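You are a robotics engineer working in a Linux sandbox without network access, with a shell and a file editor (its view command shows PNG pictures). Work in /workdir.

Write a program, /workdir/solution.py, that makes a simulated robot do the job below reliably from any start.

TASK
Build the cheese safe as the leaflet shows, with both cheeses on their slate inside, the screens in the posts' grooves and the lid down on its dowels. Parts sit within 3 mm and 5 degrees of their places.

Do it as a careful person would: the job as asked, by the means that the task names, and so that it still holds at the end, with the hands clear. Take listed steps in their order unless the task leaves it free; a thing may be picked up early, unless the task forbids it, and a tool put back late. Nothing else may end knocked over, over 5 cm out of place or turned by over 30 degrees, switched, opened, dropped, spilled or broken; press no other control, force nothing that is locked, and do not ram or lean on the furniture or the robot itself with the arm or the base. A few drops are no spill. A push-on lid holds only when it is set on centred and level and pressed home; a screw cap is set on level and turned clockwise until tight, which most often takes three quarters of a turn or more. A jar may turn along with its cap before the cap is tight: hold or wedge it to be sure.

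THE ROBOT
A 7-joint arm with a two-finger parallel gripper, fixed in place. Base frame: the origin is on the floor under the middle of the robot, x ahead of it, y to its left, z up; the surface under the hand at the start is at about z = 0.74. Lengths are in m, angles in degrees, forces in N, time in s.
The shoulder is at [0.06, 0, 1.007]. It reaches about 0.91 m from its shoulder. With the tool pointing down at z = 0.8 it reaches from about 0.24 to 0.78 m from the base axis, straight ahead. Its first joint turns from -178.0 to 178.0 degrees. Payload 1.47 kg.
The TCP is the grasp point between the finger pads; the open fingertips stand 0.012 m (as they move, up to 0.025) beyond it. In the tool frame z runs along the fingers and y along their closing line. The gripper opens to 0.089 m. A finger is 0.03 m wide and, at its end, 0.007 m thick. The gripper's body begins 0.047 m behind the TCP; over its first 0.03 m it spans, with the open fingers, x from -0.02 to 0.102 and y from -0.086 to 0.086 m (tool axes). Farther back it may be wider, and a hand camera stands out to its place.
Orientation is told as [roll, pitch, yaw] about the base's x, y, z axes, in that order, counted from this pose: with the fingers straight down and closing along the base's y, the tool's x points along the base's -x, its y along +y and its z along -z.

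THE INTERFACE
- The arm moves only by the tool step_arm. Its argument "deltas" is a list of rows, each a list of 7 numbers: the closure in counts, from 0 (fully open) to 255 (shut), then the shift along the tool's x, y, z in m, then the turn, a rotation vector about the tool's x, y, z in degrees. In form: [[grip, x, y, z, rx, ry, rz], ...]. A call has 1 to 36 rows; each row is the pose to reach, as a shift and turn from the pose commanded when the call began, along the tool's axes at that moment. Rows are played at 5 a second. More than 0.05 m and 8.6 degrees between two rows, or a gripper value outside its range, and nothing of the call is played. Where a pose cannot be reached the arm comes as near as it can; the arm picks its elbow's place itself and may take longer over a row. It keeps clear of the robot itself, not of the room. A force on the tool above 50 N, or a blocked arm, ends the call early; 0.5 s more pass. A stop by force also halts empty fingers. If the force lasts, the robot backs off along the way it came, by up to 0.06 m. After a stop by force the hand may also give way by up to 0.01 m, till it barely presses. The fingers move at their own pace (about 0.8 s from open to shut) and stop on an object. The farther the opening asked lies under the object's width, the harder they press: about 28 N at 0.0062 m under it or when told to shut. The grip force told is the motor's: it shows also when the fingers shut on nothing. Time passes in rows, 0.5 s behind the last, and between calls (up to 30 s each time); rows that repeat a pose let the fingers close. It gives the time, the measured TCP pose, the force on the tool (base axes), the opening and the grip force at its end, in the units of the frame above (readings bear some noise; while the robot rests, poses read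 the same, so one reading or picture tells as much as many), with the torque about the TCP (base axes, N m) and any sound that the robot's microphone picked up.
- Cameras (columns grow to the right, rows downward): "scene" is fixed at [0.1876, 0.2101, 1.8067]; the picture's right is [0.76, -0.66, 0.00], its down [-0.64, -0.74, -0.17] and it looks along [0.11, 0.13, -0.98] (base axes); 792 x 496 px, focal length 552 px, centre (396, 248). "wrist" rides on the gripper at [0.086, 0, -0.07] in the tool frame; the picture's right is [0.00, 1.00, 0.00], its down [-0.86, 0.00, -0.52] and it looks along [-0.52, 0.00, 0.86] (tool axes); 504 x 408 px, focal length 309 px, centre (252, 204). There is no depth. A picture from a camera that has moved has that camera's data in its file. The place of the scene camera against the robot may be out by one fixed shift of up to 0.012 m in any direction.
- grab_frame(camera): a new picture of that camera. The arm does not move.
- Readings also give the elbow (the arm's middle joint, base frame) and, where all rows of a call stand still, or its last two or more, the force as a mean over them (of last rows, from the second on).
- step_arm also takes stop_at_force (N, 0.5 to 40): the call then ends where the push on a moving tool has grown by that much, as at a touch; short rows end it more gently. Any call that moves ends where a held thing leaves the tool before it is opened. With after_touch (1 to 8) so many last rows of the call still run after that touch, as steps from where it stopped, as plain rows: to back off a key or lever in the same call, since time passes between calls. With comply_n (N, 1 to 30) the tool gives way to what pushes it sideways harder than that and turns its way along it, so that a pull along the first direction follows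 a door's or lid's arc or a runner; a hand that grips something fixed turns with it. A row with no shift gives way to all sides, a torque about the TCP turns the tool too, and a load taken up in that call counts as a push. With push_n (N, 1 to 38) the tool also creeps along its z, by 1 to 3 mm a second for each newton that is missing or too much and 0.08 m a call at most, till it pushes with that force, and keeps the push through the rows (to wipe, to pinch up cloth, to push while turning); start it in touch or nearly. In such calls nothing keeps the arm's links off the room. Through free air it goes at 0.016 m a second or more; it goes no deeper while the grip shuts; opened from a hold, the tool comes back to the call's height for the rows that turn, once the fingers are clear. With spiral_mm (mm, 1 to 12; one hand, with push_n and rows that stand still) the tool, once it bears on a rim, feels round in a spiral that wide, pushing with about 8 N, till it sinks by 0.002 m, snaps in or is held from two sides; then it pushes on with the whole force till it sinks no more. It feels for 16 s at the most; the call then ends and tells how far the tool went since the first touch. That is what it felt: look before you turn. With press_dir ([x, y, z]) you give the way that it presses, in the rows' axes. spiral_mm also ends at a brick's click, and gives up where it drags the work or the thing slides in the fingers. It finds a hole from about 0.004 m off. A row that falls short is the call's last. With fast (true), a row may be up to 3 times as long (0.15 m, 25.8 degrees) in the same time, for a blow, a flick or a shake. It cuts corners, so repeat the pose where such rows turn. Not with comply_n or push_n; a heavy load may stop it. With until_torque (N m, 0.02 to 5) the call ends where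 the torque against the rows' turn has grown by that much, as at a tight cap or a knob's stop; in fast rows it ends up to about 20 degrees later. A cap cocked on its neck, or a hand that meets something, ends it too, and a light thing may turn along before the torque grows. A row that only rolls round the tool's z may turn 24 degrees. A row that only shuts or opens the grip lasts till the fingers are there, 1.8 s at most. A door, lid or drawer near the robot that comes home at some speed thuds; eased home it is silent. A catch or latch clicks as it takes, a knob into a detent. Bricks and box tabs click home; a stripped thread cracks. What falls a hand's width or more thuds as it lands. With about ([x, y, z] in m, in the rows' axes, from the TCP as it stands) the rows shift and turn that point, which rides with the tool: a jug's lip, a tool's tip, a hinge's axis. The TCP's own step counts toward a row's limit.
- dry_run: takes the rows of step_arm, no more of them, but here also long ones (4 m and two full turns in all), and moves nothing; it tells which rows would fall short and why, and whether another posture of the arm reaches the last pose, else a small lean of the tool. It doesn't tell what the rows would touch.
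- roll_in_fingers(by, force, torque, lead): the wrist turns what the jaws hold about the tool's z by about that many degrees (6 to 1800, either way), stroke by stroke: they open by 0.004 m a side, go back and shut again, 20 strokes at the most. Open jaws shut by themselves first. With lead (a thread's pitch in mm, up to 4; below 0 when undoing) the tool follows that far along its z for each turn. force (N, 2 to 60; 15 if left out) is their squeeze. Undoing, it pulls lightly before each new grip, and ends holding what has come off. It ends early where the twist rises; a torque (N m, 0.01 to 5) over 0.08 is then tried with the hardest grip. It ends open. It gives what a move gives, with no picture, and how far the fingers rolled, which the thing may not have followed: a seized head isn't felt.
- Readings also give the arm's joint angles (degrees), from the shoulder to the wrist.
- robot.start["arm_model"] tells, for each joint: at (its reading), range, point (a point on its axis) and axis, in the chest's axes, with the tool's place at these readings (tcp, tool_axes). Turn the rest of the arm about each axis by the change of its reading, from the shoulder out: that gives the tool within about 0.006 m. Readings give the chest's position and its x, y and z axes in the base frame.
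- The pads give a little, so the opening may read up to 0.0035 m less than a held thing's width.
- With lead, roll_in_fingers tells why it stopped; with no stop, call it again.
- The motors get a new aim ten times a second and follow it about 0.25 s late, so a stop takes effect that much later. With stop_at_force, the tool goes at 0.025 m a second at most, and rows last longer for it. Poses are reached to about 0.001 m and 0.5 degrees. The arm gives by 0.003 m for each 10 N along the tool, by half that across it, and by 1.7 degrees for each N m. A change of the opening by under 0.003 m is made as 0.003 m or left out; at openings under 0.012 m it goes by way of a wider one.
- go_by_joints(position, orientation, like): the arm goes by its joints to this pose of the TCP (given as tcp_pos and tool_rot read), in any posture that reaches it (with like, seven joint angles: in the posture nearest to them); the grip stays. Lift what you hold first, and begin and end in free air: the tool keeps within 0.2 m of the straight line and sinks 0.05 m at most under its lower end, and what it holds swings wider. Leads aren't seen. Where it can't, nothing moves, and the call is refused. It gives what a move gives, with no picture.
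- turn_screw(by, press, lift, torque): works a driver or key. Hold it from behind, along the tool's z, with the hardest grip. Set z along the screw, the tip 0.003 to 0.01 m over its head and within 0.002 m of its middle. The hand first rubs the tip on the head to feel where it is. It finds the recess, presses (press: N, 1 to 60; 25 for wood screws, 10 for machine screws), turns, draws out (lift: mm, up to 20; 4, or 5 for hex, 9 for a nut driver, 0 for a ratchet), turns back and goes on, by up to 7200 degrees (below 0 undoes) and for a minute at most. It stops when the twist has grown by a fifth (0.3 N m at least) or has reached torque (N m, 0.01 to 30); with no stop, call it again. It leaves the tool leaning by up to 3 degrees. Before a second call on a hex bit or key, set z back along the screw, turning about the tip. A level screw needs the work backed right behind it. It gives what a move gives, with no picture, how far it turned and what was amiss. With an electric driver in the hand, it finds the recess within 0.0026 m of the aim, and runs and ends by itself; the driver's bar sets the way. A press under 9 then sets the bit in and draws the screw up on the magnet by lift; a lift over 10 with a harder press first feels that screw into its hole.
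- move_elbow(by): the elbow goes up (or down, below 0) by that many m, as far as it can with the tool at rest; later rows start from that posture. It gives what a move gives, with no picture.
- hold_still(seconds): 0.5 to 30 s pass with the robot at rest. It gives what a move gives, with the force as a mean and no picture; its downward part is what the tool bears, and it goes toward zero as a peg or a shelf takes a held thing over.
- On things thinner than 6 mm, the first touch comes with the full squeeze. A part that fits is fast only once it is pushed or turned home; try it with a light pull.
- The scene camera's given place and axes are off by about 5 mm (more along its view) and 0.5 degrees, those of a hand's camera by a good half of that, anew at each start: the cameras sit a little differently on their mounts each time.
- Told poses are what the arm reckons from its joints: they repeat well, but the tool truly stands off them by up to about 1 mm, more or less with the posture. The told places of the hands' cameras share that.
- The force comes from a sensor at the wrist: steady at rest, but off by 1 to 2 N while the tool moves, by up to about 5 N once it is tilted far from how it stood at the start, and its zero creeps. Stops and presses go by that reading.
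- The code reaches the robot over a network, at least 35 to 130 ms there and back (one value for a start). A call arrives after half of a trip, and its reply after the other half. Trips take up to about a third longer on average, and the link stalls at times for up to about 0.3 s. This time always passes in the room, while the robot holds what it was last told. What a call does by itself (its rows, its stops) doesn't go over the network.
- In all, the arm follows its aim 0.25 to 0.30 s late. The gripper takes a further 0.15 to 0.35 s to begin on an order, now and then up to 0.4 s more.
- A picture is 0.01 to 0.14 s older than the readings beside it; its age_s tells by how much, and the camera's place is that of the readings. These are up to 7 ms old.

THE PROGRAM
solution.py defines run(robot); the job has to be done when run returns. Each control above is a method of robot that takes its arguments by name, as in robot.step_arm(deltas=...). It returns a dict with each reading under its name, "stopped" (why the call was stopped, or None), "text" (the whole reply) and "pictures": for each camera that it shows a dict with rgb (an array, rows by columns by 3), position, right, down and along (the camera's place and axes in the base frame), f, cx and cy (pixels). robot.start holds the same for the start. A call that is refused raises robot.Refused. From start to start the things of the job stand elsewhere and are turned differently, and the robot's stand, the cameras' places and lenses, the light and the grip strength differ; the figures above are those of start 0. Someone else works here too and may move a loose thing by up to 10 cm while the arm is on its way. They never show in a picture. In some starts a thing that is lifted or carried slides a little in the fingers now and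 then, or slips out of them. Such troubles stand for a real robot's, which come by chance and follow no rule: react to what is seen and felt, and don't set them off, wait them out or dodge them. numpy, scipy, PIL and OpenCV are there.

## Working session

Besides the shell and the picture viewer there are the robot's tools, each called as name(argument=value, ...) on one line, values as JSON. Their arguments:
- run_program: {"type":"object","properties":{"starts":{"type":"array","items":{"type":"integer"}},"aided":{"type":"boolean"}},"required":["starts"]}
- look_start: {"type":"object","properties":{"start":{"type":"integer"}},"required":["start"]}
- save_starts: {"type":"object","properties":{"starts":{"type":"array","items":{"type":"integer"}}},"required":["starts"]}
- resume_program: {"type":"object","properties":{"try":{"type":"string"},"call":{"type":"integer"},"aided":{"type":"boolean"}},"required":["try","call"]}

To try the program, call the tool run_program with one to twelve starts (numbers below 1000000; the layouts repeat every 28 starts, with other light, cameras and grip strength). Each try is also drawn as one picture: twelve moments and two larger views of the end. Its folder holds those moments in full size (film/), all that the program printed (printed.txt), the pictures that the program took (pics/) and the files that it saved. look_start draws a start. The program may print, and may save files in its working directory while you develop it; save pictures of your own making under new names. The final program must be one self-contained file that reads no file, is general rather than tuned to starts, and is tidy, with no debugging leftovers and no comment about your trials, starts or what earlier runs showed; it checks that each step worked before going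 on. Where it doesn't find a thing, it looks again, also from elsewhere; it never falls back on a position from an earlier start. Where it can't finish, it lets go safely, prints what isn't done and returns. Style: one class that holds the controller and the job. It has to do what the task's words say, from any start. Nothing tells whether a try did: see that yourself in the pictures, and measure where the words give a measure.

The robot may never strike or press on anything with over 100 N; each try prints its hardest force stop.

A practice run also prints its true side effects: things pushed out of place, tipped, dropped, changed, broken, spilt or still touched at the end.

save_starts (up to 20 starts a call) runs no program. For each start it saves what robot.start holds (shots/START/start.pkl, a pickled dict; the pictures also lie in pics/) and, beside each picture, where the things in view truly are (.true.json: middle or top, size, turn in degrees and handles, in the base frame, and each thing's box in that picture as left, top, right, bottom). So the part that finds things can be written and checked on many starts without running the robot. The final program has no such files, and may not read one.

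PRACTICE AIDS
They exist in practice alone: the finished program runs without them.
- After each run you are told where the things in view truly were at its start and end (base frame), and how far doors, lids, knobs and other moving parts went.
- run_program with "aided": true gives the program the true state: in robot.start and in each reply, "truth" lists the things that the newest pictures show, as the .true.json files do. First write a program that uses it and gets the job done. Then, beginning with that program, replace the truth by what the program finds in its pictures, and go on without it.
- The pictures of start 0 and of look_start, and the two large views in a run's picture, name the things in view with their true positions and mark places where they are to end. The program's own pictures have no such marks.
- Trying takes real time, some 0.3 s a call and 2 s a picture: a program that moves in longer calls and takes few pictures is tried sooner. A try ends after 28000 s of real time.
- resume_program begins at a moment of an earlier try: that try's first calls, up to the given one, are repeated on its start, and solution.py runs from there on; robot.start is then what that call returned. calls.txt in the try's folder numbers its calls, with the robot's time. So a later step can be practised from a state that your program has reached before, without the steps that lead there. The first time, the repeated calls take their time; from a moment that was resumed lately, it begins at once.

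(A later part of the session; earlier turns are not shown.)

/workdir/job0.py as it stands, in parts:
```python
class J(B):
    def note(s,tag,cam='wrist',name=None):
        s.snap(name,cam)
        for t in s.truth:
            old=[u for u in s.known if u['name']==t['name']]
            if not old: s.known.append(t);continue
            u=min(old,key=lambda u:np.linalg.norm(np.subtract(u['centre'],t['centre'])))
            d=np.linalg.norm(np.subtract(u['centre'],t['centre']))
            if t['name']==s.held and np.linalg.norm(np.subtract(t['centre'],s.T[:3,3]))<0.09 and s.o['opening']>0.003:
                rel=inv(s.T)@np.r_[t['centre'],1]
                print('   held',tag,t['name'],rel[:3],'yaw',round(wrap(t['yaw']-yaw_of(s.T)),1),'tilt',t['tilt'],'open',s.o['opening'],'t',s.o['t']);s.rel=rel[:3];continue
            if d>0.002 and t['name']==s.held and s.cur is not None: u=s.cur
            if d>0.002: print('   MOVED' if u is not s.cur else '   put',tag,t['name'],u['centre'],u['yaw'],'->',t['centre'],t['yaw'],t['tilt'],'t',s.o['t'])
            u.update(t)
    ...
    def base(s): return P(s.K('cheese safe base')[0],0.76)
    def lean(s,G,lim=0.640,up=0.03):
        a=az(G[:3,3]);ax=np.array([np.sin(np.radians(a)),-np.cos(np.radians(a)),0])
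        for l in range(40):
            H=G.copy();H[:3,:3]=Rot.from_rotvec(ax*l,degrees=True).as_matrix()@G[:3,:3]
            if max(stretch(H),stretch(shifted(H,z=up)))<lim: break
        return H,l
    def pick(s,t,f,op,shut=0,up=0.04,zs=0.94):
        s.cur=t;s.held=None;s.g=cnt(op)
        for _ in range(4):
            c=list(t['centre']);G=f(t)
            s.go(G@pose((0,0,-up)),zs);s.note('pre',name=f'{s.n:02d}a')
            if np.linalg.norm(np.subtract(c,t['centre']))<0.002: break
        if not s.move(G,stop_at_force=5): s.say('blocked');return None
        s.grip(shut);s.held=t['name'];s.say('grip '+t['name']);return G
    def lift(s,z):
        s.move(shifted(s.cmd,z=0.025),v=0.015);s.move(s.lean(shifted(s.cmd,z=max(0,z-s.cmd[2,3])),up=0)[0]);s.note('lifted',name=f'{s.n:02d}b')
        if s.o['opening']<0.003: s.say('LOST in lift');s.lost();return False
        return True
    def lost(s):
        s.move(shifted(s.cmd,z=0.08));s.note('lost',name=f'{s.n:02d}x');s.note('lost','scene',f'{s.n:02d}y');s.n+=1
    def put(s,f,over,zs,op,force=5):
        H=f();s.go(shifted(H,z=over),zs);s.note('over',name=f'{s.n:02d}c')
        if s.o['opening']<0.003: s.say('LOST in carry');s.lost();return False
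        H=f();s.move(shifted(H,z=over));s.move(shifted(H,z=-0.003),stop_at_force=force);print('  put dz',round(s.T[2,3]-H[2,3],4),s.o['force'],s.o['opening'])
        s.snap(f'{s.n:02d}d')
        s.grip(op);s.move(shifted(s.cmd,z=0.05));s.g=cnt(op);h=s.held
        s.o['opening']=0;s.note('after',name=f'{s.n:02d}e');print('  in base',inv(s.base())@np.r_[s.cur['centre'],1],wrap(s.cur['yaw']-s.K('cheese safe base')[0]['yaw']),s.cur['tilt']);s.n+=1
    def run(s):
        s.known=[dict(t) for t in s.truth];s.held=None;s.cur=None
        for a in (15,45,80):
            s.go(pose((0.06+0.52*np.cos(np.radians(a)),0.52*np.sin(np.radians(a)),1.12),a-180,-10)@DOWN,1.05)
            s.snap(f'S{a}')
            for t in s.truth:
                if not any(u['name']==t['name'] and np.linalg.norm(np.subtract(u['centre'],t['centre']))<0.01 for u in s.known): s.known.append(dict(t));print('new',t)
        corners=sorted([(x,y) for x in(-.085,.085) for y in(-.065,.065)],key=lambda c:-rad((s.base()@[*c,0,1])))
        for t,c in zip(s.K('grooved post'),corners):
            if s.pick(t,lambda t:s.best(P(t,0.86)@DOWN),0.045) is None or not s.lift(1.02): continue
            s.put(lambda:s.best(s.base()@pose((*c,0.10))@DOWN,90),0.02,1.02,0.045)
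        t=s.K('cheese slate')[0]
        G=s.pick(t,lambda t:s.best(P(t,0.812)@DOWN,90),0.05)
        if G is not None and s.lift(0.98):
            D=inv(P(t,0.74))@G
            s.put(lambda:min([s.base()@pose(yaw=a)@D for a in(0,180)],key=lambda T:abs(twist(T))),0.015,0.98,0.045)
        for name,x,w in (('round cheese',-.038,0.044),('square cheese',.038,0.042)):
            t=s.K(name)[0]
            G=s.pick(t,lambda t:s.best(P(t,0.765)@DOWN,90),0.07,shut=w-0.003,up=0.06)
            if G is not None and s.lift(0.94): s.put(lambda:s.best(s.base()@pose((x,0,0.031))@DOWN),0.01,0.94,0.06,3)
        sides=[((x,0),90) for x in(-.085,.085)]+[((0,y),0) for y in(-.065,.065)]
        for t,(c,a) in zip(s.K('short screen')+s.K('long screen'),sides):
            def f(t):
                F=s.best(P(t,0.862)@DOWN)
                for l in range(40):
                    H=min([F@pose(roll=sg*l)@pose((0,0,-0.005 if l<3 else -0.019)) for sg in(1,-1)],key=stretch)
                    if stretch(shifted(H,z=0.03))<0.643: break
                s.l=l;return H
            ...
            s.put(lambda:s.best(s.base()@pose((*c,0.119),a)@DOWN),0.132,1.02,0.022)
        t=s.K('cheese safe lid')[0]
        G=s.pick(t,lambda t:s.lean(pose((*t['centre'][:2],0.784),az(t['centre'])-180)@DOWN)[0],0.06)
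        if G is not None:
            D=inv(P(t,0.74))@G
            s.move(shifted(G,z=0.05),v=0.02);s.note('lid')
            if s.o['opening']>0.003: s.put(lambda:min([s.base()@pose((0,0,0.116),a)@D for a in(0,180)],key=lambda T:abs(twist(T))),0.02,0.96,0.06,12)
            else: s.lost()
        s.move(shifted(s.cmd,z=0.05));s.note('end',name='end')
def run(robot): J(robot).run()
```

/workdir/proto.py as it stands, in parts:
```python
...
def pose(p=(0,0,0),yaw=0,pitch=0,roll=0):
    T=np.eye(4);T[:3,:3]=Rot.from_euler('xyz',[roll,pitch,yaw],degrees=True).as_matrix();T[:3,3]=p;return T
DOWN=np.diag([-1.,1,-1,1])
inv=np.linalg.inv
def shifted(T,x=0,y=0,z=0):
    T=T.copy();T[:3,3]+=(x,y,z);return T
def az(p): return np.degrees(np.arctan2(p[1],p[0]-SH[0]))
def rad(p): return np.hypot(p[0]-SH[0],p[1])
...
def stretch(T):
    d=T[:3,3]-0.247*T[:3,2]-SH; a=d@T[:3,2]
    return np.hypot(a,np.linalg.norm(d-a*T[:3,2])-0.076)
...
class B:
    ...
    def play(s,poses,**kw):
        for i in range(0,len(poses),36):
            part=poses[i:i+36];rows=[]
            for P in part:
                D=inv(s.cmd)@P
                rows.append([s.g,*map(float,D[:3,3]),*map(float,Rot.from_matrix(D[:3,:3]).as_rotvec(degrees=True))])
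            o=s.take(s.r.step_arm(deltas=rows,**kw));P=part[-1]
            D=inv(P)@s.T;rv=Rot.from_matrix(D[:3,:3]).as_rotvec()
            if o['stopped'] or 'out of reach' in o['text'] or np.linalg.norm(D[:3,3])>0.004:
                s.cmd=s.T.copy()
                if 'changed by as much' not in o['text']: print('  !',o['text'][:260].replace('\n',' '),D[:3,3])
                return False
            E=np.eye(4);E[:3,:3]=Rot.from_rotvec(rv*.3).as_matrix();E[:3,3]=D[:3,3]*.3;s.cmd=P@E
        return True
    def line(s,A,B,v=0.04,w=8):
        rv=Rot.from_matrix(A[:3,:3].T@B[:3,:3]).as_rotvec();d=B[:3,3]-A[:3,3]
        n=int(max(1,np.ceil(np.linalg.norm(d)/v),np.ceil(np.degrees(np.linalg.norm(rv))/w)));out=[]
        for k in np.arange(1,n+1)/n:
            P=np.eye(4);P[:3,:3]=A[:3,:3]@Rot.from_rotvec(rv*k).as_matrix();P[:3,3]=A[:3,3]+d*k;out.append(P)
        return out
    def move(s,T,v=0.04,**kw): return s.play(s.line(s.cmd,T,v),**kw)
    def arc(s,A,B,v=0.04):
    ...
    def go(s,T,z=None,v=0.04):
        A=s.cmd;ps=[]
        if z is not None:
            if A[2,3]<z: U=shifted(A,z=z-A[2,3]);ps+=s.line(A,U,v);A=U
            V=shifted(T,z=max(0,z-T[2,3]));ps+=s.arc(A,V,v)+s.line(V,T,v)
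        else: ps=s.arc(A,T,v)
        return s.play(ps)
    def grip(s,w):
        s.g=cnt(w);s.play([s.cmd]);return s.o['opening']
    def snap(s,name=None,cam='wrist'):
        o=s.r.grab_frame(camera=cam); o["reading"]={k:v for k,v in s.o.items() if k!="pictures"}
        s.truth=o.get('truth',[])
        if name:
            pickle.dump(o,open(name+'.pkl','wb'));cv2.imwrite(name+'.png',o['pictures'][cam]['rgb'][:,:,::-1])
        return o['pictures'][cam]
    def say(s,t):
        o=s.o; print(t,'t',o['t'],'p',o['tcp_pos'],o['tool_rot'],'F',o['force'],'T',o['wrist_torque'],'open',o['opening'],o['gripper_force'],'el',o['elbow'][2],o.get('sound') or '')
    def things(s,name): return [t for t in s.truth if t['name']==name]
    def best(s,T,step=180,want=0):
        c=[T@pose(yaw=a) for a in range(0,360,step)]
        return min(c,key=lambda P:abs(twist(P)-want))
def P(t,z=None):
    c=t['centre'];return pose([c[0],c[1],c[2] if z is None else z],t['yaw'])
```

```bash
cd /workdir; cut -c1-220 runs/010_start5/printed.txt; echo; cut -c1-220 runs/010_start0/printed.txt | head -70
```

```text
grip grooved post t 18.0 p [0.2436, 0.463, 0.8602] [0.2, 0.0, -33.0] F [0.1, -0.2, 0.1] T [0.05, -0.02, 0.0] open 0.024 27.6 el 1.281 
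   held lifted grooved post [-0.0009  0.0005  0.0422] yaw 0.0 tilt 0 open 0.024 t 20.4
  ! t: 23.1 tcp_pos: [0.478, 0.5241, 1.0196] tool_rot: [0.0, 0.0, -77.0] force: [0.1, 0.1, 0.0] wrist_torque: [-0.01, 0.01, 0.0] opening: 0.024 gripper_force: 28.4 joint angles: [55.5, 56.6, -18.9, 23.2, 16.0, 101.3, -55
   held over grooved post [-0.0001 -0.      0.0426] yaw 0.0 tilt 0 open 0.024 t 23.1
  put dz 0.0003 [0.0, -1.2, 3.6] 0.024
  ! t: 29.0 tcp_pos: [0.5485, 0.5226, 0.8683] tool_rot: [-0.1, 0.1, -89.1] force: [0.2, -0.1, -0.2] wrist_torque: [0.03, 0.0, 0.02] opening: 0.0452 gripper_force: 0.0 joint angles: [49.0, 69.2, -9.3, 25.2, 8.8, 86.0, -45
   put after grooved post [0.244, 0.463, 0.818] -33.0 -> [0.55, 0.523, 0.818] -89.0 0 t 29.0
  in base [-0.0849  0.0655  0.058   1.    ] 0.0 0
  ! t: 30.1 tcp_pos: [0.5481, 0.5207, 0.8797] tool_rot: [0.1, 0.1, -89.1] force: [0.5, -0.3, -0.1] wrist_torque: [0.06, 0.07, 0.01] opening: 0.0452 gripper_force: 0.0 joint angles: [48.2, 71.9, -8.9, 18.1, 8.5, 90.0, -45
blocked t 32.7 p [0.5096, 0.5183, 0.8777] [0.4, 0.3, -82.8] F [0.0, -0.2, 0.0] T [0.02, 0.01, 0.0] open 0.0452 0.1 el 1.155 
   MOVED pre cheese safe base [0.486, 0.437, 0.75] -89.0 -> [0.466, 0.438, 0.75] -83.0 0 t 36.1
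   MOVED pre grooved post [0.55, 0.523, 0.818] -89.0 -> [0.52, 0.531, 0.818] -83.0 0 t 36.1
grip grooved post t 40.5 p [0.1471, 0.5268, 0.8613] [-0.4, 0.2, -33.0] F [0.3, -0.1, -0.3] T [0.05, 0.02, 0.0] open 0.024 27.8 el 1.2659 
   held lifted grooved post [-0.0002 -0.      0.0432] yaw -0.0 tilt 0 open 0.024 t 43.0
   held over grooved post [-0.0005  0.0005  0.0445] yaw -0.3 tilt 0 open 0.024 t 48.4
  put dz 0.0015 [-0.1, -0.3, 0.5] 0.024
   put after grooved post [0.147, 0.527, 0.818] -33.0 -> [0.54, 0.361, 0.818] -173.0 0 t 53.4
  in base [0.0854 0.0641 0.058  1.    ] -90.0 0
grip grooved post t 63.7 p [0.0984, 0.5579, 0.8589] [-0.1, 0.0, -32.8] F [0.0, -0.1, -0.1] T [0.04, -0.02, 0.0] open 0.024 28.1 el 1.2531 
   held lifted grooved post [ 0.0002 -0.0001  0.0399] yaw -0.2 tilt 0 open 0.024 t 66.1
   held over grooved post [-0.0002  0.0003  0.0429] yaw -0.1 tilt 0 open 0.024 t 71.8
  put dz 0.0003 [0.3, 0.0, 0.5] 0.024
   put after grooved post [0.099, 0.559, 0.818] -33.0 -> [0.411, 0.346, 0.818] -173.0 0 t 77.2
  in base [ 0.0846 -0.0658  0.058   1.    ] -90.0 0
grip cheese slate t 84.4 p [0.5519, 0.1244, 0.8119] [-0.1, 0.0, 158.7] F [-0.7, -0.3, 0.3] T [0.01, 0.06, -0.03] open 0.018 28.2 el 1.263 
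   held lifted cheese slate [ 0.0009 -0.      0.0359] yaw 90.3 tilt 0 open 0.018 t 87.0
   held over cheese slate [0.0004 0.0001 0.04  ] yaw 94.9 tilt 0 open 0.018 t 90.4
  put dz 0.0027 [0.8, 0.0, -0.5] 0.018
   put after cheese slate [0.553, 0.125, 0.775] -111.0 -> [0.467, 0.438, 0.795] -78.0 0 t 95.5
  in base [0.0001 0.001  0.035  1.    ] 5.0 0
grip round cheese t 103.2 p [0.4153, 0.2478, 0.7649] [-0.2, -0.2, -158.1] F [0.1, -0.4, 0.3] T [0.07, 0.01, 0.01] open 0.0435 6.1 el 1.276 
  ! t: 105.6 tcp_pos: [0.4151, 0.2482, 0.9231] tool_rot: [-0.2, 0.0, -158.1] force: [0.0, 0.0, 0.2] wrist_torque: [0.01, 0.0, 0.02] opening: 0.0413 gripper_force: 0.1 joint angles: [46.7, -4.1, -11.7, 129.0, -0.7, 54.9, 
  put dz -0.001 [0.2, -0.4, 0.9] 0.0413
  in base [ 0.1816 -0.0717 -0.005   1.    ] 105.0 0
grip square cheese t 123.4 p [0.6682, 0.0619, 0.7647] [-0.2, 0.1, -133.1] F [-0.1, -0.5, 0.4] T [0.03, -0.02, 0.01] open 0.0415 5.6 el 1.1879 
   held lifted square cheese [ 0.0007 -0.0004  0.0114] yaw -179.8 tilt 0 open 0.0415 t 126.6
   held over square cheese [0.0005 0.0004 0.0111] yaw 179.9 tilt 0 open 0.0415 t 130.7
  put dz -0.0007 [0.1, -0.5, 0.1] 0.0415
   put after square cheese [0.668, 0.062, 0.753] 47.0 -> [0.47, 0.4, 0.779] 97.0 0 t 135.7
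  in base [ 0.0382 -0.0007  0.019   1.    ] -180.0 0
grip short screen t 143.9 p [0.2683, 0.622, 0.8679] [0.1, 0.0, -21.9] F [0.1, -0.2, 0.0] T [0.04, 0.01, 0.01] open 0.006 26.7 el 1.1857 
   held lifted short screen [-0.0005 -0.0001  0.063 ] yaw -0.1 tilt 0 open 0.006 t 147.9
   held over short screen [-0.0012  0.0001  0.0632] yaw 0.1 tilt 0 open 0.006 t 153.4
  put dz 0.0006 [0.2, -0.6, 0.5] 0.006
   put after short screen [0.269, 0.622, 0.805] -22.0 -> [0.454, 0.522, 0.817] -173.0 0 t 164.1
  in base [-0.0848 -0.0017  0.057   1.    ] -90.0 0
grip short screen t 172.7 p [0.2839, 0.6584, 0.8666] [0.1, -0.2, -22.0] F [0.3, 0.0, 0.3] T [0.1, 0.0, -0.01] open 0.006 26.9 el 1.1319 
   held lifted short screen [-0.0004  0.0002  0.0608] yaw -0.0 tilt 8 open 0.006 t 176.7
   held over short screen [-0.0007 -0.0001  0.0616] yaw 0.0 tilt 0 open 0.006 t 182.1
  put dz -0.0005 [0.4, -0.5, 2.7] 0.006
   put after short screen [0.284, 0.659, 0.805] -22.0 -> [0.476, 0.354, 0.817] -173.0 0 t 192.4
  in base [ 0.0846 -0.0003  0.057   1.    ] -90.0 0
grip long screen t 201.0 p [0.2975, 0.6935, 0.8807] [7.9, 0.2, -22.2] F [-0.3, -0.5, -0.1] T [-0.03, 0.0, 0.02] open 0.0065 27.2 el 1.122 
  lean 8
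stand t 205.2 p [0.2771, 0.6412, 0.9014] [0.0, -0.2, -22.0] F [0.1, -0.4, 0.4] T [0.02, 0.07, 0.02] open 0.006 27.6 el 1.164 
regrip t 208.4 p [0.2767, 0.6399, 0.8867] [-0.1, 0.3, -21.9] F [0.3, -0.2, 0.2] T [0.04, 0.04, 0.01] open 0.006 26.7 el 1.1631 
   held lifted long screen [-0.0011 -0.0006  0.061 ] yaw 0.0 tilt 4 open 0.006 t 212.6
   MOVED lifted screen holder [0.292, 0.677, 0.754] -22.0 -> [0.292, 0.679, 0.754] -22.0 0 t 212.6
   held over long screen [-0.0015 -0.0006  0.0679] yaw 0.1 tilt 0 open 0.006 t 215.5
  put dz 0.006 [0.1, 0.0, 0.4] 0.006
   put after long screen [0.299, 0.696, 0.805] -22.0 -> [0.401, 0.429, 0.817] -83.0 0 t 225.9
  in base [ 0.001  -0.0656  0.057   1.    ] 0.0 0
grip long screen t 232.1 p [0.3125, 0.7288, 0.8799] [15.8, -0.1, -22.0] F [0.2, -0.8, 0.3] T [-0.06, 0.1, 0.0] open 0.0073 28.0 el 1.103 
  lean 16
stand t 236.7 p [0.2782, 0.6415, 0.9022] [-0.1, -0.2, -22.0] F [0.3, -0.3, 0.0] T [0.04, 0.02, 0.01] open 0.006 27.2 el 1.16 
regrip t 239.9 p [0.2771, 0.6412, 0.8869] [0.0, 0.0, -21.8] F [0.2, 0.0, 0.0] T [0.01, 0.04, 0.01] open 0.006 26.8 el 1.16 
   held lifted long screen [-0.0009  0.0007  0.0594] yaw 0.3 tilt 4 open 0.006 t 243.3
   MOVED lifted screen holder [0.292, 0.679, 0.754] -22.0 -> [0.294, 0.682, 0.754] -22.0 0 t 243.3
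   held over long screen [-0.0017 -0.0005  0.0617] yaw 0.1 tilt 0 open 0.006 t 247.0
  put dz -0.0005 [0.3, -0.1, 0.5] 0.006
   put after long screen [0.315, 0.734, 0.805] -22.0 -> [0.53, 0.445, 0.817] -83.0 0 t 256.8
  in base [0.0009 0.0644 0.057  1.    ] 0.0 0
grip cheese safe lid t 265.5 p [0.7245, 0.2314, 0.7842] [0.1, 0.0, -160.8] F [0.6, 0.4, 0.1] T [0.08, 0.02, -0.03] open 0.0295 28.2 el 1.0991 
  ! t: 266.9 tcp_pos: [0.7243, 0.2307, 0.8343] tool_rot: [0.0, 0.0, -160.8] force: [-0.2, -0.4, -0.1] wrist_torque: [0.07, -0.03, 0.01] opening: 0.0 gripper_force: 22.5 joint angles: [19.6, 58.7, -1.0, 49.4, 0.8, 71.9, -
  ! t: 269.4 tcp_pos: [0.7227, 0.2301, 0.9308] tool_rot: [0.0, 0.0, -160.8] force: [0.0, -0.2, 0.1] wrist_torque: [0.04, 0.0, 0.01] opening: 0.0 gripper_force: 22.2 joint angles: [19.4, 62.5, -0.8, 26.7, 0.7, 90.8, -0.2]

new {'name': 'cheese safe leaflet', 'centre': [0.488, 0.685, 0.873], 'size': [0.42, 0.193, 0.265], 'yaw': -53.0, 'tilt': 0, 'foot_top_z': [0.74, 1.005]}
new {'name': 'screen holder', 'centre': [0.193, 0.632, 0.754], 'size': [0.164, 0.16, 0.028], 'yaw': -48.0, 'tilt': 0, 'foot_top_z': [0.74, 0.768]}
grip grooved post t 17.6 p [0.14, 0.4446, 0.8603] [-0.1, 0.2, -45.2] F [0.0, 0.0, 0.3] T [0.03, -0.03, -0.01] open 0.024 27.8 el 1.294 
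   held lifted grooved post [-0.0001  0.0008  0.042 ] yaw 0.2 tilt 1 open 0.024 t 20.1
   held over grooved post [-0.0001  0.001   0.0425] yaw -0.2 tilt 0 open 0.024 t 23.8
  put dz 0.0094 [-0.6, 0.2, -0.5] 0.024
   put after grooved post [0.14, 0.445, 0.818] -45.0 -> [0.486, 0.438, 0.818] -112.0 0 t 28.9
  in base [-0.0858 -0.064   0.058   1.    ] 89.0 0
grip grooved post t 37.4 p [0.099, 0.4862, 0.86] [0.3, -0.2, -45.2] F [-0.3, -0.1, 0.3] T [-0.03, -0.03, 0.0] open 0.024 27.8 el 1.284 
   held lifted grooved post [-0.0003  0.0008  0.0404] yaw -0.8 tilt 1 open 0.024 t 39.9
   held over grooved post [0.0003 0.0012 0.0418] yaw -0.1 tilt 1 open 0.024 t 43.6
  put dz 0.0001 [0.0, 0.0, 0.4] 0.024
   put after grooved post [0.099, 0.485, 0.818] -45.0 -> [0.327, 0.5, 0.818] -111.0 0 t 49.7
  in base [ 0.0849 -0.0649  0.058   1.    ] 90.0 0
grip grooved post t 56.6 p [0.0585, 0.5275, 0.8603] [0.0, 0.0, -45.1] F [-0.2, -0.1, 0.1] T [-0.03, 0.0, 0.0] open 0.024 28.1 el 1.268 
   held lifted grooved post [-0.0002  0.0011  0.0419] yaw 0.2 tilt 0 open 0.024 t 59.1
   held over grooved post [-0.0001  0.0005  0.0431] yaw -0.1 tilt 0 open 0.024 t 63.2
  put dz 0.0095 [-0.6, 0.4, -0.4] 0.024
   put after grooved post [0.058, 0.527, 0.818] -45.0 -> [0.438, 0.317, 0.818] -112.0 0 t 68.3
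  in base [-0.0843  0.0662  0.058   1.    ] 89.0 0
grip grooved post t 76.8 p [0.0183, 0.5685, 0.8609] [-0.2, -0.1, -45.0] F [-0.4, -0.4, 0.2] T [-0.01, -0.01, 0.0] open 0.024 27.9 el 1.2462 
   held lifted grooved post [0.0006 0.001  0.0424] yaw 0.1 tilt 1 open 0.024 t 80.2
   held over grooved post [0.0004 0.0003 0.0432] yaw -0.2 tilt 1 open 0.024 t 84.0
  put dz 0.0006 [-0.4, -0.1, 0.5] 0.024
   put after grooved post [0.017, 0.568, 0.818] -45.0 -> [0.28, 0.38, 0.818] -111.0 0 t 89.2
  in base [0.0858 0.064  0.058  1.    ] 90.0 0
grip cheese slate t 96.4 p [0.4335, 0.1448, 0.8127] [0.2, 0.1, -147.0] F [-0.4, 0.3, 1.1] T [-0.1, 0.04, -0.06] open 0.018 27.8 el 1.297 
   held lifted cheese slate [0.0009 0.0012 0.0374] yaw -180.0 tilt 0 open 0.018 t 98.8
   held over cheese slate [0.0011 0.0003 0.038 ] yaw 179.9 tilt 0 open 0.018 t 102.0
  put dz 0.0009 [0.2, -0.1, -1.7] 0.018
   put after cheese slate [0.434, 0.145, 0.775] 33.0 -> [0.385, 0.409, 0.795] -21.0 0 t 107.1
  in base [-0.0019 -0.0007  0.035   1.    ] -180.0 0
grip round cheese t 116.4 p [0.496, 0.0082, 0.7661] [0.5, 0.0, -156.7] F [0.1, 0.1, 0.0] T [-0.03, 0.02, 0.0] open 0.0436 7.2 el 1.276 
   held lifted round cheese [-0.0009  0.0009  0.0096] yaw -90.3 tilt 1 open 0.0436 t 118.9
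   held over round cheese [-0.0006  0.0011  0.0115] yaw -90.0 tilt 1 open 0.0436 t 123.1
  put dz 0.0007 [-0.7, 0.1, 0.4] 0.0436
   put after round cheese [0.495, 0.008, 0.755] 113.0 -> [0.42, 0.395, 0.781] 69.0 0 t 127.8
  in base [-0.0396 -0.0002  0.021   1.    ] -90.0 0
grip square cheese t 137.3 p [0.6375, 0.083, 0.7653] [-0.1, -0.2, 147.0] F [-0.3, 0.3, 0.1] T [-0.04, -0.04, 0.0] open 0.0416 8.7 el 1.2099 
   held lifted square cheese [0.0002 0.0006 0.012 ] yaw -89.9 tilt 0 open 0.0416 t 139.9
   held over square cheese [-0.0002  0.0004  0.0127] yaw -90.8 tilt 0 open 0.0416 t 144.1
  put dz 0.0002 [-0.5, 0.0, 0.7] 0.0416
   put after square cheese [0.638, 0.083, 0.753] 57.0 -> [0.348, 0.423, 0.779] 69.0 0 t 148.8
  in base [ 0.0377 -0.0005  0.019   1.    ] -90.0 0
grip short screen t 158.2 p [0.1477, 0.5912, 0.8672] [0.0, 0.2, -47.6] F [-0.1, 0.2, 0.4] T [-0.03, -0.01, 0.0] open 0.006 27.3 el 1.222 
   held lifted short screen [-0.0001  0.0017  0.0612] yaw -0.3 tilt 0 open 0.006 t 161.5
   held over short screen [0.0007 0.0009 0.0622] yaw 0.2 tilt 0 open 0.006 t 164.9
  put dz -0.0001 [0.2, 0.2, 0.5] 0.006
   put after short screen [0.148, 0.592, 0.805] -48.0 -> [0.463, 0.379, 0.817] -111.0 0 t 175.0
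  in base [-0.0854 -0.0007  0.057   1.    ] 90.0 0
grip short screen t 181.9 p [0.1774, 0.6184, 0.8659] [-0.1, -0.2, -47.8] F [-0.1, 0.2, 0.5] T [-0.04, 0.0, -0.01] open 0.006 26.7 el 1.1969 
   held lifted short screen [0.0003 0.0006 0.0611] yaw -0.1 tilt 0 open 0.006 t 185.4
   held over short screen [0.0009 0.0012 0.0602] yaw -0.0 tilt 0 open 0.006 t 188.2
  put dz -0.0013 [0.5, 0.9, 3.3] 0.006
   put after short screen [0.178, 0.619, 0.805] -48.0 -> [0.305, 0.441, 0.817] -111.0 0 t 197.9
  in base [ 0.0843 -0.0019  0.057   1.    ] 90.0 0
grip long screen t 204.3 p [0.2082, 0.6448, 0.8659] [0.0, -0.1, -48.1] F [-0.6, -0.1, 0.1] T [-0.03, -0.04, 0.01] open 0.006 26.4 el 1.1679 
   held lifted long screen [0.0013 0.0013 0.0595] yaw 0.2 tilt 1 open 0.006 t 207.6
   held over long screen [0.0034 0.0003 0.0613] yaw -0.1 tilt 0 open 0.006 t 213.0
  put dz -0.0011 [-2.2, 1.0, 1.3] 0.006
   put after long screen [0.208, 0.645, 0.805] -48.0 -> [0.408, 0.469, 0.817] 159.0 0 t 222.7
  in base [-0.0018 -0.065   0.057   1.    ] 0.0 0
grip long screen t 233.1 p [0.2377, 0.6715, 0.8661] [0.1, -0.2, -48.1] F [-0.1, -0.1, 0.2] T [-0.04, 0.02, 0.0] open 0.006 26.8 el 1.125 
   held lifted long screen [0.0014 0.0012 0.06  ] yaw 0.4 tilt 7 open 0.006 t 236.4
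   held over long screen [ 0.0024 -0.0005  0.0611] yaw -0.4 tilt 0 open 0.006 t 241.8
  put dz -0.0006 [-1.8, 0.7, 1.5] 0.006
   put after long screen [0.237, 0.672, 0.805] -48.0 -> [0.36, 0.349, 0.817] 159.0 0 t 251.7
  in base [-0.      0.0643  0.057   1.    ] 0.0 0
grip cheese safe lid t 258.9 p [0.5992, 0.2507, 0.7846] [0.2, 0.1, -155.1] F [-0.5, 0.5, 0.3] T [0.06, 0.0, -0.02] open 0.0296 28.1 el 1.2101 
   held lid cheese safe lid [-0.0001  0.0009  0.0221] yaw 107.1 tilt 0 open 0.0296 t 260.1
```

View /workdir/runs/010_start0/film.png

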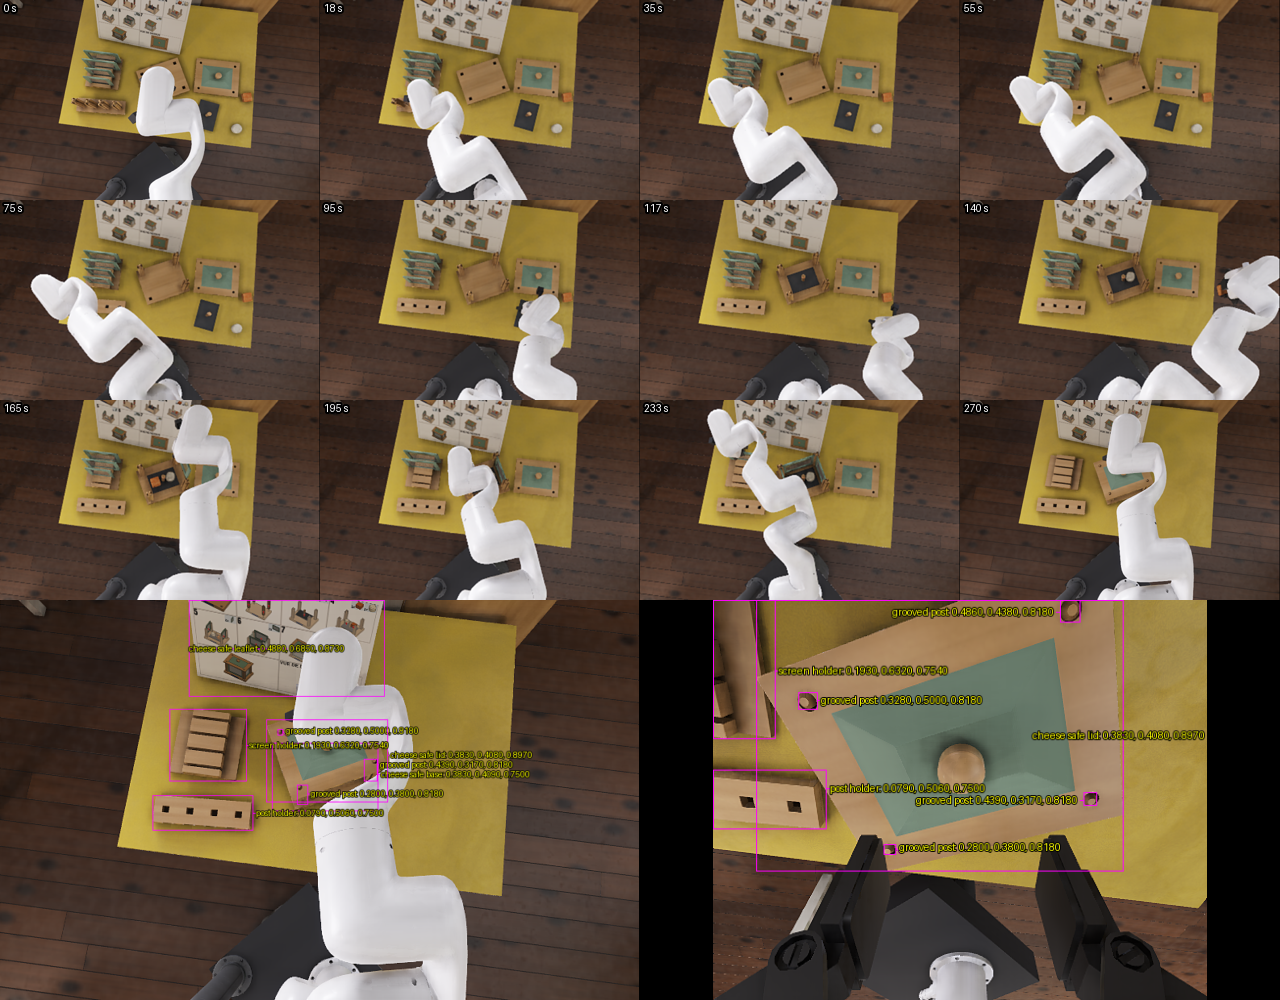

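```bash
cd /workdir; python - <<'E'
s=open('proto.py').read()
s=s.replace("""        else: ps=s.arc(A,T,v)
        return s.play(ps)""","""        else: ps=s.arc(A,T,v)
        return s.play(s.ease(ps))
    def reach(s,G,lim=0.643):
        a=np.radians(az(G[:3,3]));ax=np.array([np.sin(a),-np.cos(a),0]);H=G
        for l in np.arange(0,40,.25):
            H=G.copy();H[:3,:3]=Rot.from_rotvec(ax*l,degrees=True).as_matrix()@G[:3,:3]
            if stretch(H)<lim: break
        return H
    def ease(s,ps):
        out=[];A=s.cmd
        for Q in ps:
            Q=s.reach(Q);out+=s.line(A,Q,0.048,8.4);A=Q
        return out""")
s=s.replace("print('  !',o['text'][:260].replace('\\n',' '),D[:3,3])","print('  !',o['stopped'],'t',o['t'],o['tcp_pos'],'reach' if 'out of reach' in o['text'] else '',o.get('sound'),D[:3,3])")
open('proto.py','w').write(s)
s=open('job0.py').read()
s=s.replace("s.move(shifted(s.cmd,z=0.025),v=0.015);s.move(s.lean(shifted(s.cmd,z=max(0,z-s.cmd[2,3])),up=0)[0]);s.note","s.move(shifted(s.cmd,z=0.025),v=0.015) and s.go(shifted(s.cmd,z=max(0,z-s.cmd[2,3])));s.note")
s=s.replace("s.move(shifted(s.cmd,z=0.08));s.note('lost'","s.go(shifted(s.cmd,z=0.08));s.note('lost'")
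s=s.replace("s.grip(op);s.move(shifted(s.cmd,z=0.05))","s.grip(op);s.go(shifted(s.cmd,z=0.05))")
s=s.replace("H=f();s.move(shifted(H,z=over));","H=f();s.go(shifted(H,z=over));")
s=s.replace("""            if s.pick(t,lambda t:s.best(P(t,0.86)@DOWN),0.045) is None or not s.lift(1.02): continue
            s.put(lambda:s.best(s.base()@pose((*c,0.10))@DOWN,90),0.02,1.02,0.045)""","""            l=-12 if rad(s.base()@[*c,0,1])>0.68 else 0
            L=pose(pitch=l)
            if stretch(s.best(s.base()@pose((*c,0.10))@DOWN,90)@L)>stretch(s.best(s.base()@pose((*c,0.10))@DOWN,90)@inv(L)): L=inv(L)
            if s.pick(t,lambda t:s.best(P(t,0.86)@DOWN)@L,0.045) is None or not s.lift(1.02): continue
            s.put(lambda:s.best(s.base()@pose((*c,0.10))@DOWN,90)@L,0.02,1.02,0.045)""")
s=s.replace("""s.o['opening']>0.003:
                rel""","""s.o['opening']>0.003 and s.o['gripper_force']>1.5:
                rel""")
s=s.replace("if s.o['opening']<0.003: s.say('LOST","if s.o['opening']<0.003 or s.o['gripper_force']<1.5: s.say('LOST")
s=s.replace("s.move(shifted(s.cmd,z=0.05));s.note('end'","s.go(shifted(s.cmd,z=0.05));s.note('end'")
s=s.replace("shut=w-0.003","shut=w-0.0025")
open('job0.py','w').write(s)
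E
cat proto.py job0.py > solution.py
```

```text
(no output)
```

run_program(starts=[1,2,3,4,6,7,8,9,10,11,12,13], aided=true)

```text
start 1: the program ran to its end; ended at 274 s after 202 calls; force stops 0; side effects: none; picture: runs/011_start1/film.png
truly, at the start (base frame, m): cheese safe base middle [0.317, 0.478, 0.75], turned -125.0 degrees; grooved post middle [-0.016, 0.6, 0.818], turned -43.0 degrees; grooved post middle [0.027, 0.561, 0.818], turned -43.0 degrees; grooved post middle [0.069, 0.522, 0.818], turned -43.0 degrees; grooved post middle [0.112, 0.482, 0.818], turned -43.0 degrees; short screen middle [0.053, 0.669, 0.805], turned -32.0 degrees; short screen middle [0.074, 0.703, 0.805], turned -32.0 degrees; long screen middle [0.095, 0.737, 0.805], turned -32.0 degrees; long screen middle [0.116, 0.771, 0.805], turned -32.0 degrees; cheese slate middle [0.378, 0.25, 0.775], turned -52.0 degrees; round cheese middle [0.598, 0.195, 0.755], turned 156.0 degrees; square cheese middle [0.478, 0.13, 0.753], turned 72.0 degrees; cheese safe lid middle [0.524, 0.343, 0.762], turned -39.0 degrees; post holder middle [0.048, 0.541, 0.75], turned -43.0 degrees; screen holder middle [0.084, 0.72, 0.754], turned -32.0 degrees
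truly, at the end (base frame, m): cheese safe base middle [0.317, 0.478, 0.75], turned -125.0 degrees; grooved post middle [0.215, 0.446, 0.818], turned -127.0 degrees; grooved post middle [0.419, 0.51, 0.818], turned -124.0 degrees; grooved post middle [0.313, 0.585, 0.818], turned -123.0 degrees; long screen middle [0.116, 0.773, 0.805], turned -32.0 degrees; cheese safe lid middle [0.318, 0.478, 0.897], turned 55.0 degrees; cheese safe leaflet middle [0.498, 0.691, 0.873], turned -43.0 degrees; post holder middle [0.048, 0.542, 0.75], turned -43.0 degrees; screen holder middle [0.085, 0.722, 0.754], turned -32.0 degrees
creen [0.0005 0.0006 0.0613] yaw 0.2 tilt 0 open 0.0061 t 183.7
  put dz -0.0015 [-0.1, 0.5, 1.6] 0.0061
   put after short screen [0.074, 0.703, 0.805] -32.0 -> [0.269, 0.409, 0.817] -35.0 0 t 192.8
  in base [0.0841 0.0003 0.057  1.    ] 90.0 0
grip long screen t 200.1 p [0.0938, 0.7341, 0.8804] [8.7, 0.1, -31.8] F [-0.4, -0.6, -0.2] T [-0.07, 0.03, -0.03] open 0.0065 27.7 el 1.1191 
  lean 9
stand t 204.9 p [0.0631, 0.6867, 0.9012] [0.0, 0.1, -32.2] F [-0.1, -0.1, 0.4] T [-0.07, 0.03, 0.0] open 0.0061 27.0 el 1.1532 
regrip t 208.3 p [0.0629, 0.6857, 0.8863] [0.0, -0.4, -31.7] F [-0.2, 0.0, -0.2] T [-0.02, -0.01, 0.01] open 0.0061 27.1 el 1.152 
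   held lifted long screen [0.0024 0.0001 0.0605] yaw -0.1 tilt 5 open 0.0061 t 211.7
   put lifted long screen [0.095, 0.737, 0.805] -32.0 -> [0.116, 0.773, 0.805] -32.0 0 t 211.7
   MOVED lifted screen holder [0.084, 0.72, 0.754] -32.0 -> [0.085, 0.722, 0.754] -32.0 0 t 211.7
   held over long screen [0.0028 0.0007 0.0611] yaw 0.1 tilt 0 open 0.0061 t 215.2
  put dz -0.0006 [-1.0, -1.7, 1.0] 0.0061
   put after long screen [0.116, 0.773, 0.805] -32.0 -> [0.265, 0.516, 0.817] -125.0 0 t 225.0
   put after long screen [0.265, 0.516, 0.817] -125.0 -> [0.116, 0.773, 0.805] -32.0 0 t 225.0
  in base [-0.1264 -0.3339  0.045   1.    ] 93.0 0
   put pre long screen [0.116, 0.771, 0.805] -32.0 -> [0.265, 0.516, 0.817] -125.0 0 t 228.8
grip long screen t 237.4 p [0.2652, 0.5166, 0.8673] [0.0, -0.1, -125.0] F [-0.5, 0.3, 0.1] T [-0.01, 0.02, 0.03] open 0.0058 27.1 el 1.2583 
   held lifted long screen [-0.0007  0.0008  0.0499] yaw 0.1 tilt 0 open 0.0058 t 240.5
   held over long screen [-0.0006  0.0012  0.0507] yaw -0.1 tilt 0 open 0.0058 t 242.4
  put dz -0.0026 [0.1, 0.1, 0.0] 0.0058
   put after long screen [0.265, 0.516, 0.817] -125.0 -> [0.37, 0.44, 0.817] -125.0 0 t 251.8
  in base [0.0007 0.0652 0.057  1.    ] 0.0 0
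   put pre cheese safe lid [0.524, 0.343, 0.762] -39.0 -> [0.479, 0.318, 0.762] -39.0 0 t 255.0
grip cheese safe lid t 261.1 p [0.4784, 0.3183, 0.7839] [0.1, 0.3, -142.9] F [0.0, -0.3, 0.1] T [0.23, 0.11, 0.05] open 0.0295 27.8 el 1.2451 
   held lid cheese safe lid [0.0003 0.0003 0.0221] yaw 103.8 tilt 0 open 0.0295 t 263.1
   held over cheese safe lid [-0.0004  0.0007  0.0216] yaw 103.6 tilt 0 open 0.0295 t 267.5
  put dz -0.001 [-0.1, 0.2, 1.5] 0.0295
   put after cheese safe lid [0.479, 0.318, 0.762] -39.0 -> [0.318, 0.478, 0.897] 55.0 0 t 272.7
  in base [-0.0006  0.0008  0.137   1.    ] -180.0 0

start 2: the program ran to its end; ended at 265 s after 198 calls; force stops 0; side effects: none; picture: runs/011_start2/film.png
truly, at the start (base frame, m): cheese safe base middle [0.446, 0.338, 0.75], turned -139.0 degrees; grooved post middle [0.162, 0.556, 0.818], turned -58.0 degrees; grooved post middle [0.193, 0.506, 0.818], turned -58.0 degrees; grooved post middle [0.224, 0.457, 0.818], turned -58.0 degrees; grooved post middle [0.254, 0.408, 0.818], turned -58.0 degrees; short screen middle [0.34, 0.542, 0.805], turned -33.0 degrees; short screen middle [0.362, 0.576, 0.805], turned -33.0 degrees; long screen middle [0.384, 0.609, 0.805], turned -33.0 degrees; long screen middle [0.406, 0.643, 0.805], turned -33.0 degrees; cheese slate middle [0.604, 0.166, 0.775], turned -45.0 degrees; round cheese middle [0.567, 0.022, 0.755], turned -171.0 degrees; square cheese middle [0.433, 0.121, 0.753], turned -83.0 degrees; cheese safe lid middle [0.816, 0.24, 0.762], turned -150.0 degrees; post holder middle [0.208, 0.482, 0.75], turned -58.0 degrees; screen holder middle [0.373, 0.593, 0.754], turned -33.0 degrees; cheese safe leaflet middle [0.71, 0.586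, 0.873], turned -57.0 degrees
truly, at the end (base frame, m): cheese safe base middle [0.446, 0.338, 0.75], turned -139.0 degrees; grooved post middle [0.34, 0.331, 0.818], turned -138.0 degrees; grooved post middle [0.553, 0.346, 0.818], turned -139.0 degrees; grooved post middle [0.467, 0.443, 0.818], turned -138.0 degrees; cheese safe lid middle [0.447, 0.339, 0.897], turned -139.0 degrees; screen holder middle [0.373, 0.592, 0.754], turned -33.0 degrees; post holder middle [0.208, 0.481, 0.75], turned -58.0 degrees; cheese safe leaflet middle [0.71, 0.586, 0.873], turned -57.0 degrees
-0.0005  0.0628] yaw 0.1 tilt 0 open 0.0061 t 157.0
  put dz 0.0005 [0.3, 0.0, 0.4] 0.0061
   put after short screen [0.34, 0.542, 0.805] -33.0 -> [0.51, 0.394, 0.817] -49.0 0 t 167.4
  in base [-0.085  -0.0003  0.057   1.    ] 90.0 0
grip short screen t 174.9 p [0.3623, 0.5764, 0.8683] [-0.1, 0.2, -33.1] F [0.1, 0.1, 1.2] T [-0.06, 0.04, -0.01] open 0.0061 27.4 el 1.187 
   held lifted short screen [-0.0003  0.0001  0.0625] yaw 0.1 tilt 0 open 0.0061 t 178.2
   held over short screen [-0.0008  0.0004  0.0634] yaw -0.2 tilt 0 open 0.0061 t 181.1
  put dz 0.0013 [0.1, -0.4, 0.2] 0.0061
   put after short screen [0.362, 0.576, 0.805] -33.0 -> [0.383, 0.282, 0.817] -49.0 0 t 190.5
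  in base [0.0843 0.0009 0.057  1.    ] 90.0 0
grip long screen t 196.6 p [0.3832, 0.609, 0.8674] [0.0, 0.0, -32.9] F [1.3, -0.3, 1.2] T [0.05, 0.09, -0.03] open 0.0061 27.5 el 1.1399 
   held lifted long screen [-0.0005  0.0004  0.0606] yaw -0.2 tilt 5 open 0.0061 t 200.0
   held over long screen [-0.0006 -0.0005  0.0676] yaw 0.1 tilt 0 open 0.0061 t 204.1
  put dz 0.0054 [0.5, -0.1, 0.4] 0.0061
   put after long screen [0.384, 0.609, 0.805] -33.0 -> [0.403, 0.387, 0.817] -139.0 0 t 213.4
  in base [ 0.0003 -0.0652  0.057   1.    ] 0.0 0
grip long screen t 220.9 p [0.4044, 0.6406, 0.8815] [5.9, 0.0, -32.9] F [0.9, -0.5, 0.1] T [0.02, 0.15, 0.01] open 0.0065 27.1 el 1.114 
  lean 6
stand t 225.1 p [0.3727, 0.5922, 0.9013] [0.1, 0.0, -33.0] F [0.4, -0.3, 0.5] T [0.04, 0.1, 0.01] open 0.0061 26.8 el 1.1711 
regrip t 228.9 p [0.3738, 0.5913, 0.8864] [0.1, 0.0, -33.0] F [0.6, -0.2, 0.0] T [0.0, 0.08, 0.0] open 0.0061 26.7 el 1.1688 
   held lifted long screen [ 0.001  -0.0005  0.06  ] yaw -0.0 tilt 1 open 0.0061 t 232.3
   held over long screen [0.0012 0.0006 0.0617] yaw 0.0 tilt 0 open 0.0061 t 236.2
  put dz -0.0004 [0.2, -0.4, 0.2] 0.0061
   put after long screen [0.406, 0.642, 0.805] -33.0 -> [0.49, 0.29, 0.817] -139.0 0 t 245.7
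  in base [-0.0017  0.0651  0.057   1.    ] 0.0 0
grip cheese safe lid t 252.9 p [0.8159, 0.24, 0.7856] [-0.2, 20.2, -162.5] F [0.5, 0.3, 2.5] T [-0.02, 0.11, -0.13] open 0.0292 27.8 el 1.0621 
   held lid cheese safe lid [-0.0073  0.0001  0.0233] yaw 12.5 tilt 0 open 0.0292 t 254.2
   held over cheese safe lid [-0.0074  0.0004  0.023 ] yaw 11.8 tilt 0 open 0.0292 t 258.1
  put dz 0.0006 [0.0, -1.2, 3.2] 0.0292
   put after cheese safe lid [0.816, 0.24, 0.762] -150.0 -> [0.447, 0.339, 0.897] -139.0 0 t 263.5
  in base [-0.0014 -0.0001  0.137   1.    ] 0.0 0

start 3: the program ran to its end; ended at 276 s after 198 calls; force stops 0; side effects: none; picture: runs/011_start3/film.png
truly, at the start (base frame, m): cheese safe base middle [0.363, 0.437, 0.75], turned -108.0 degrees; grooved post middle [-0.001, 0.61, 0.818], turned -57.0 degrees; grooved post middle [0.031, 0.562, 0.818], turned -57.0 degrees; grooved post middle [0.062, 0.513, 0.818], turned -57.0 degrees; grooved post middle [0.094, 0.464, 0.818], turned -57.0 degrees; short screen middle [0.2, 0.617, 0.805], turned -44.0 degrees; short screen middle [0.228, 0.646, 0.805], turned -44.0 degrees; long screen middle [0.256, 0.675, 0.805], turned -44.0 degrees; long screen middle [0.284, 0.703, 0.805], turned -44.0 degrees; cheese slate middle [0.408, 0.133, 0.775], turned -58.0 degrees; round cheese middle [0.184, 0.304, 0.755], turned 130.0 degrees; square cheese middle [0.479, 0.011, 0.753], turned -21.0 degrees; cheese safe lid middle [0.592, 0.193, 0.762], turned -48.0 degrees; post holder middle [0.047, 0.537, 0.75], turned -57.0 degrees; screen holder middle [0.242, 0.66, 0.754], turned -44.0 degrees
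truly, at the end (base frame, m): cheese safe base middle [0.363, 0.438, 0.75], turned -108.0 degrees; grooved post middle [0.275, 0.377, 0.818], turned -108.0 degrees; grooved post middle [0.398, 0.336, 0.818], turned -108.0 degrees; grooved post middle [0.327, 0.539, 0.818], turned -108.0 degrees; grooved post middle [0.451, 0.499, 0.818], turned -107.0 degrees; short screen middle [0.336, 0.357, 0.817], turned 162.0 degrees; cheese safe lid middle [0.363, 0.438, 0.897], turned 71.0 degrees; cheese safe leaflet middle [0.535, 0.685, 0.873], turned -54.0 degrees; screen holder middle [0.242, 0.661, 0.754], turned -44.0 degrees; post holder middle [0.047, 0.537, 0.75], turned -57.0 degrees
0003  0.0626] yaw -0.1 tilt 0 open 0.006 t 158.8
  put dz 0.0005 [-0.1, -0.2, 0.7] 0.006
   put after short screen [0.2, 0.617, 0.805] -44.0 -> [0.389, 0.519, 0.817] 162.0 0 t 168.4
  in base [-0.0851 -0.0003  0.057   1.    ] -90.0 0
grip short screen t 178.8 p [0.2276, 0.6457, 0.8661] [0.1, -0.2, -43.9] F [0.2, 0.3, 0.2] T [0.0, 0.01, -0.01] open 0.006 26.6 el 1.1751 
   held lifted short screen [ 0.0001 -0.0001  0.0609] yaw -0.1 tilt 1 open 0.006 t 182.2
   held over short screen [-0.0004 -0.0003  0.0608] yaw -0.2 tilt 0 open 0.006 t 187.3
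  put dz -0.0009 [-0.2, -0.2, 0.7] 0.006
   put after short screen [0.228, 0.646, 0.805] -44.0 -> [0.336, 0.357, 0.817] 162.0 0 t 197.4
  in base [ 0.0854 -0.0006  0.057   1.    ] -90.0 0
grip long screen t 207.5 p [0.2555, 0.6744, 0.8663] [-0.1, 0.1, -43.7] F [0.4, 0.3, 0.0] T [0.03, 0.01, -0.04] open 0.006 27.1 el 1.1202 
   held lifted long screen [-0.0005 -0.0003  0.0615] yaw 0.3 tilt 8 open 0.006 t 211.7
   held over long screen [-0.     -0.0001  0.0609] yaw -0.0 tilt 0 open 0.006 t 215.5
  put dz -0.0005 [0.2, 0.1, 0.4] 0.006
   put after long screen [0.256, 0.674, 0.805] -44.0 -> [0.301, 0.458, 0.817] -108.0 0 t 225.2
  in base [ 0.0001 -0.0651  0.057   1.    ] 0.0 0
grip long screen t 231.6 p [0.2808, 0.7009, 0.8801] [8.7, 0.0, -43.8] F [-0.2, -0.4, 0.3] T [0.01, 0.08, -0.03] open 0.0064 27.3 el 1.1191 
  lean 9
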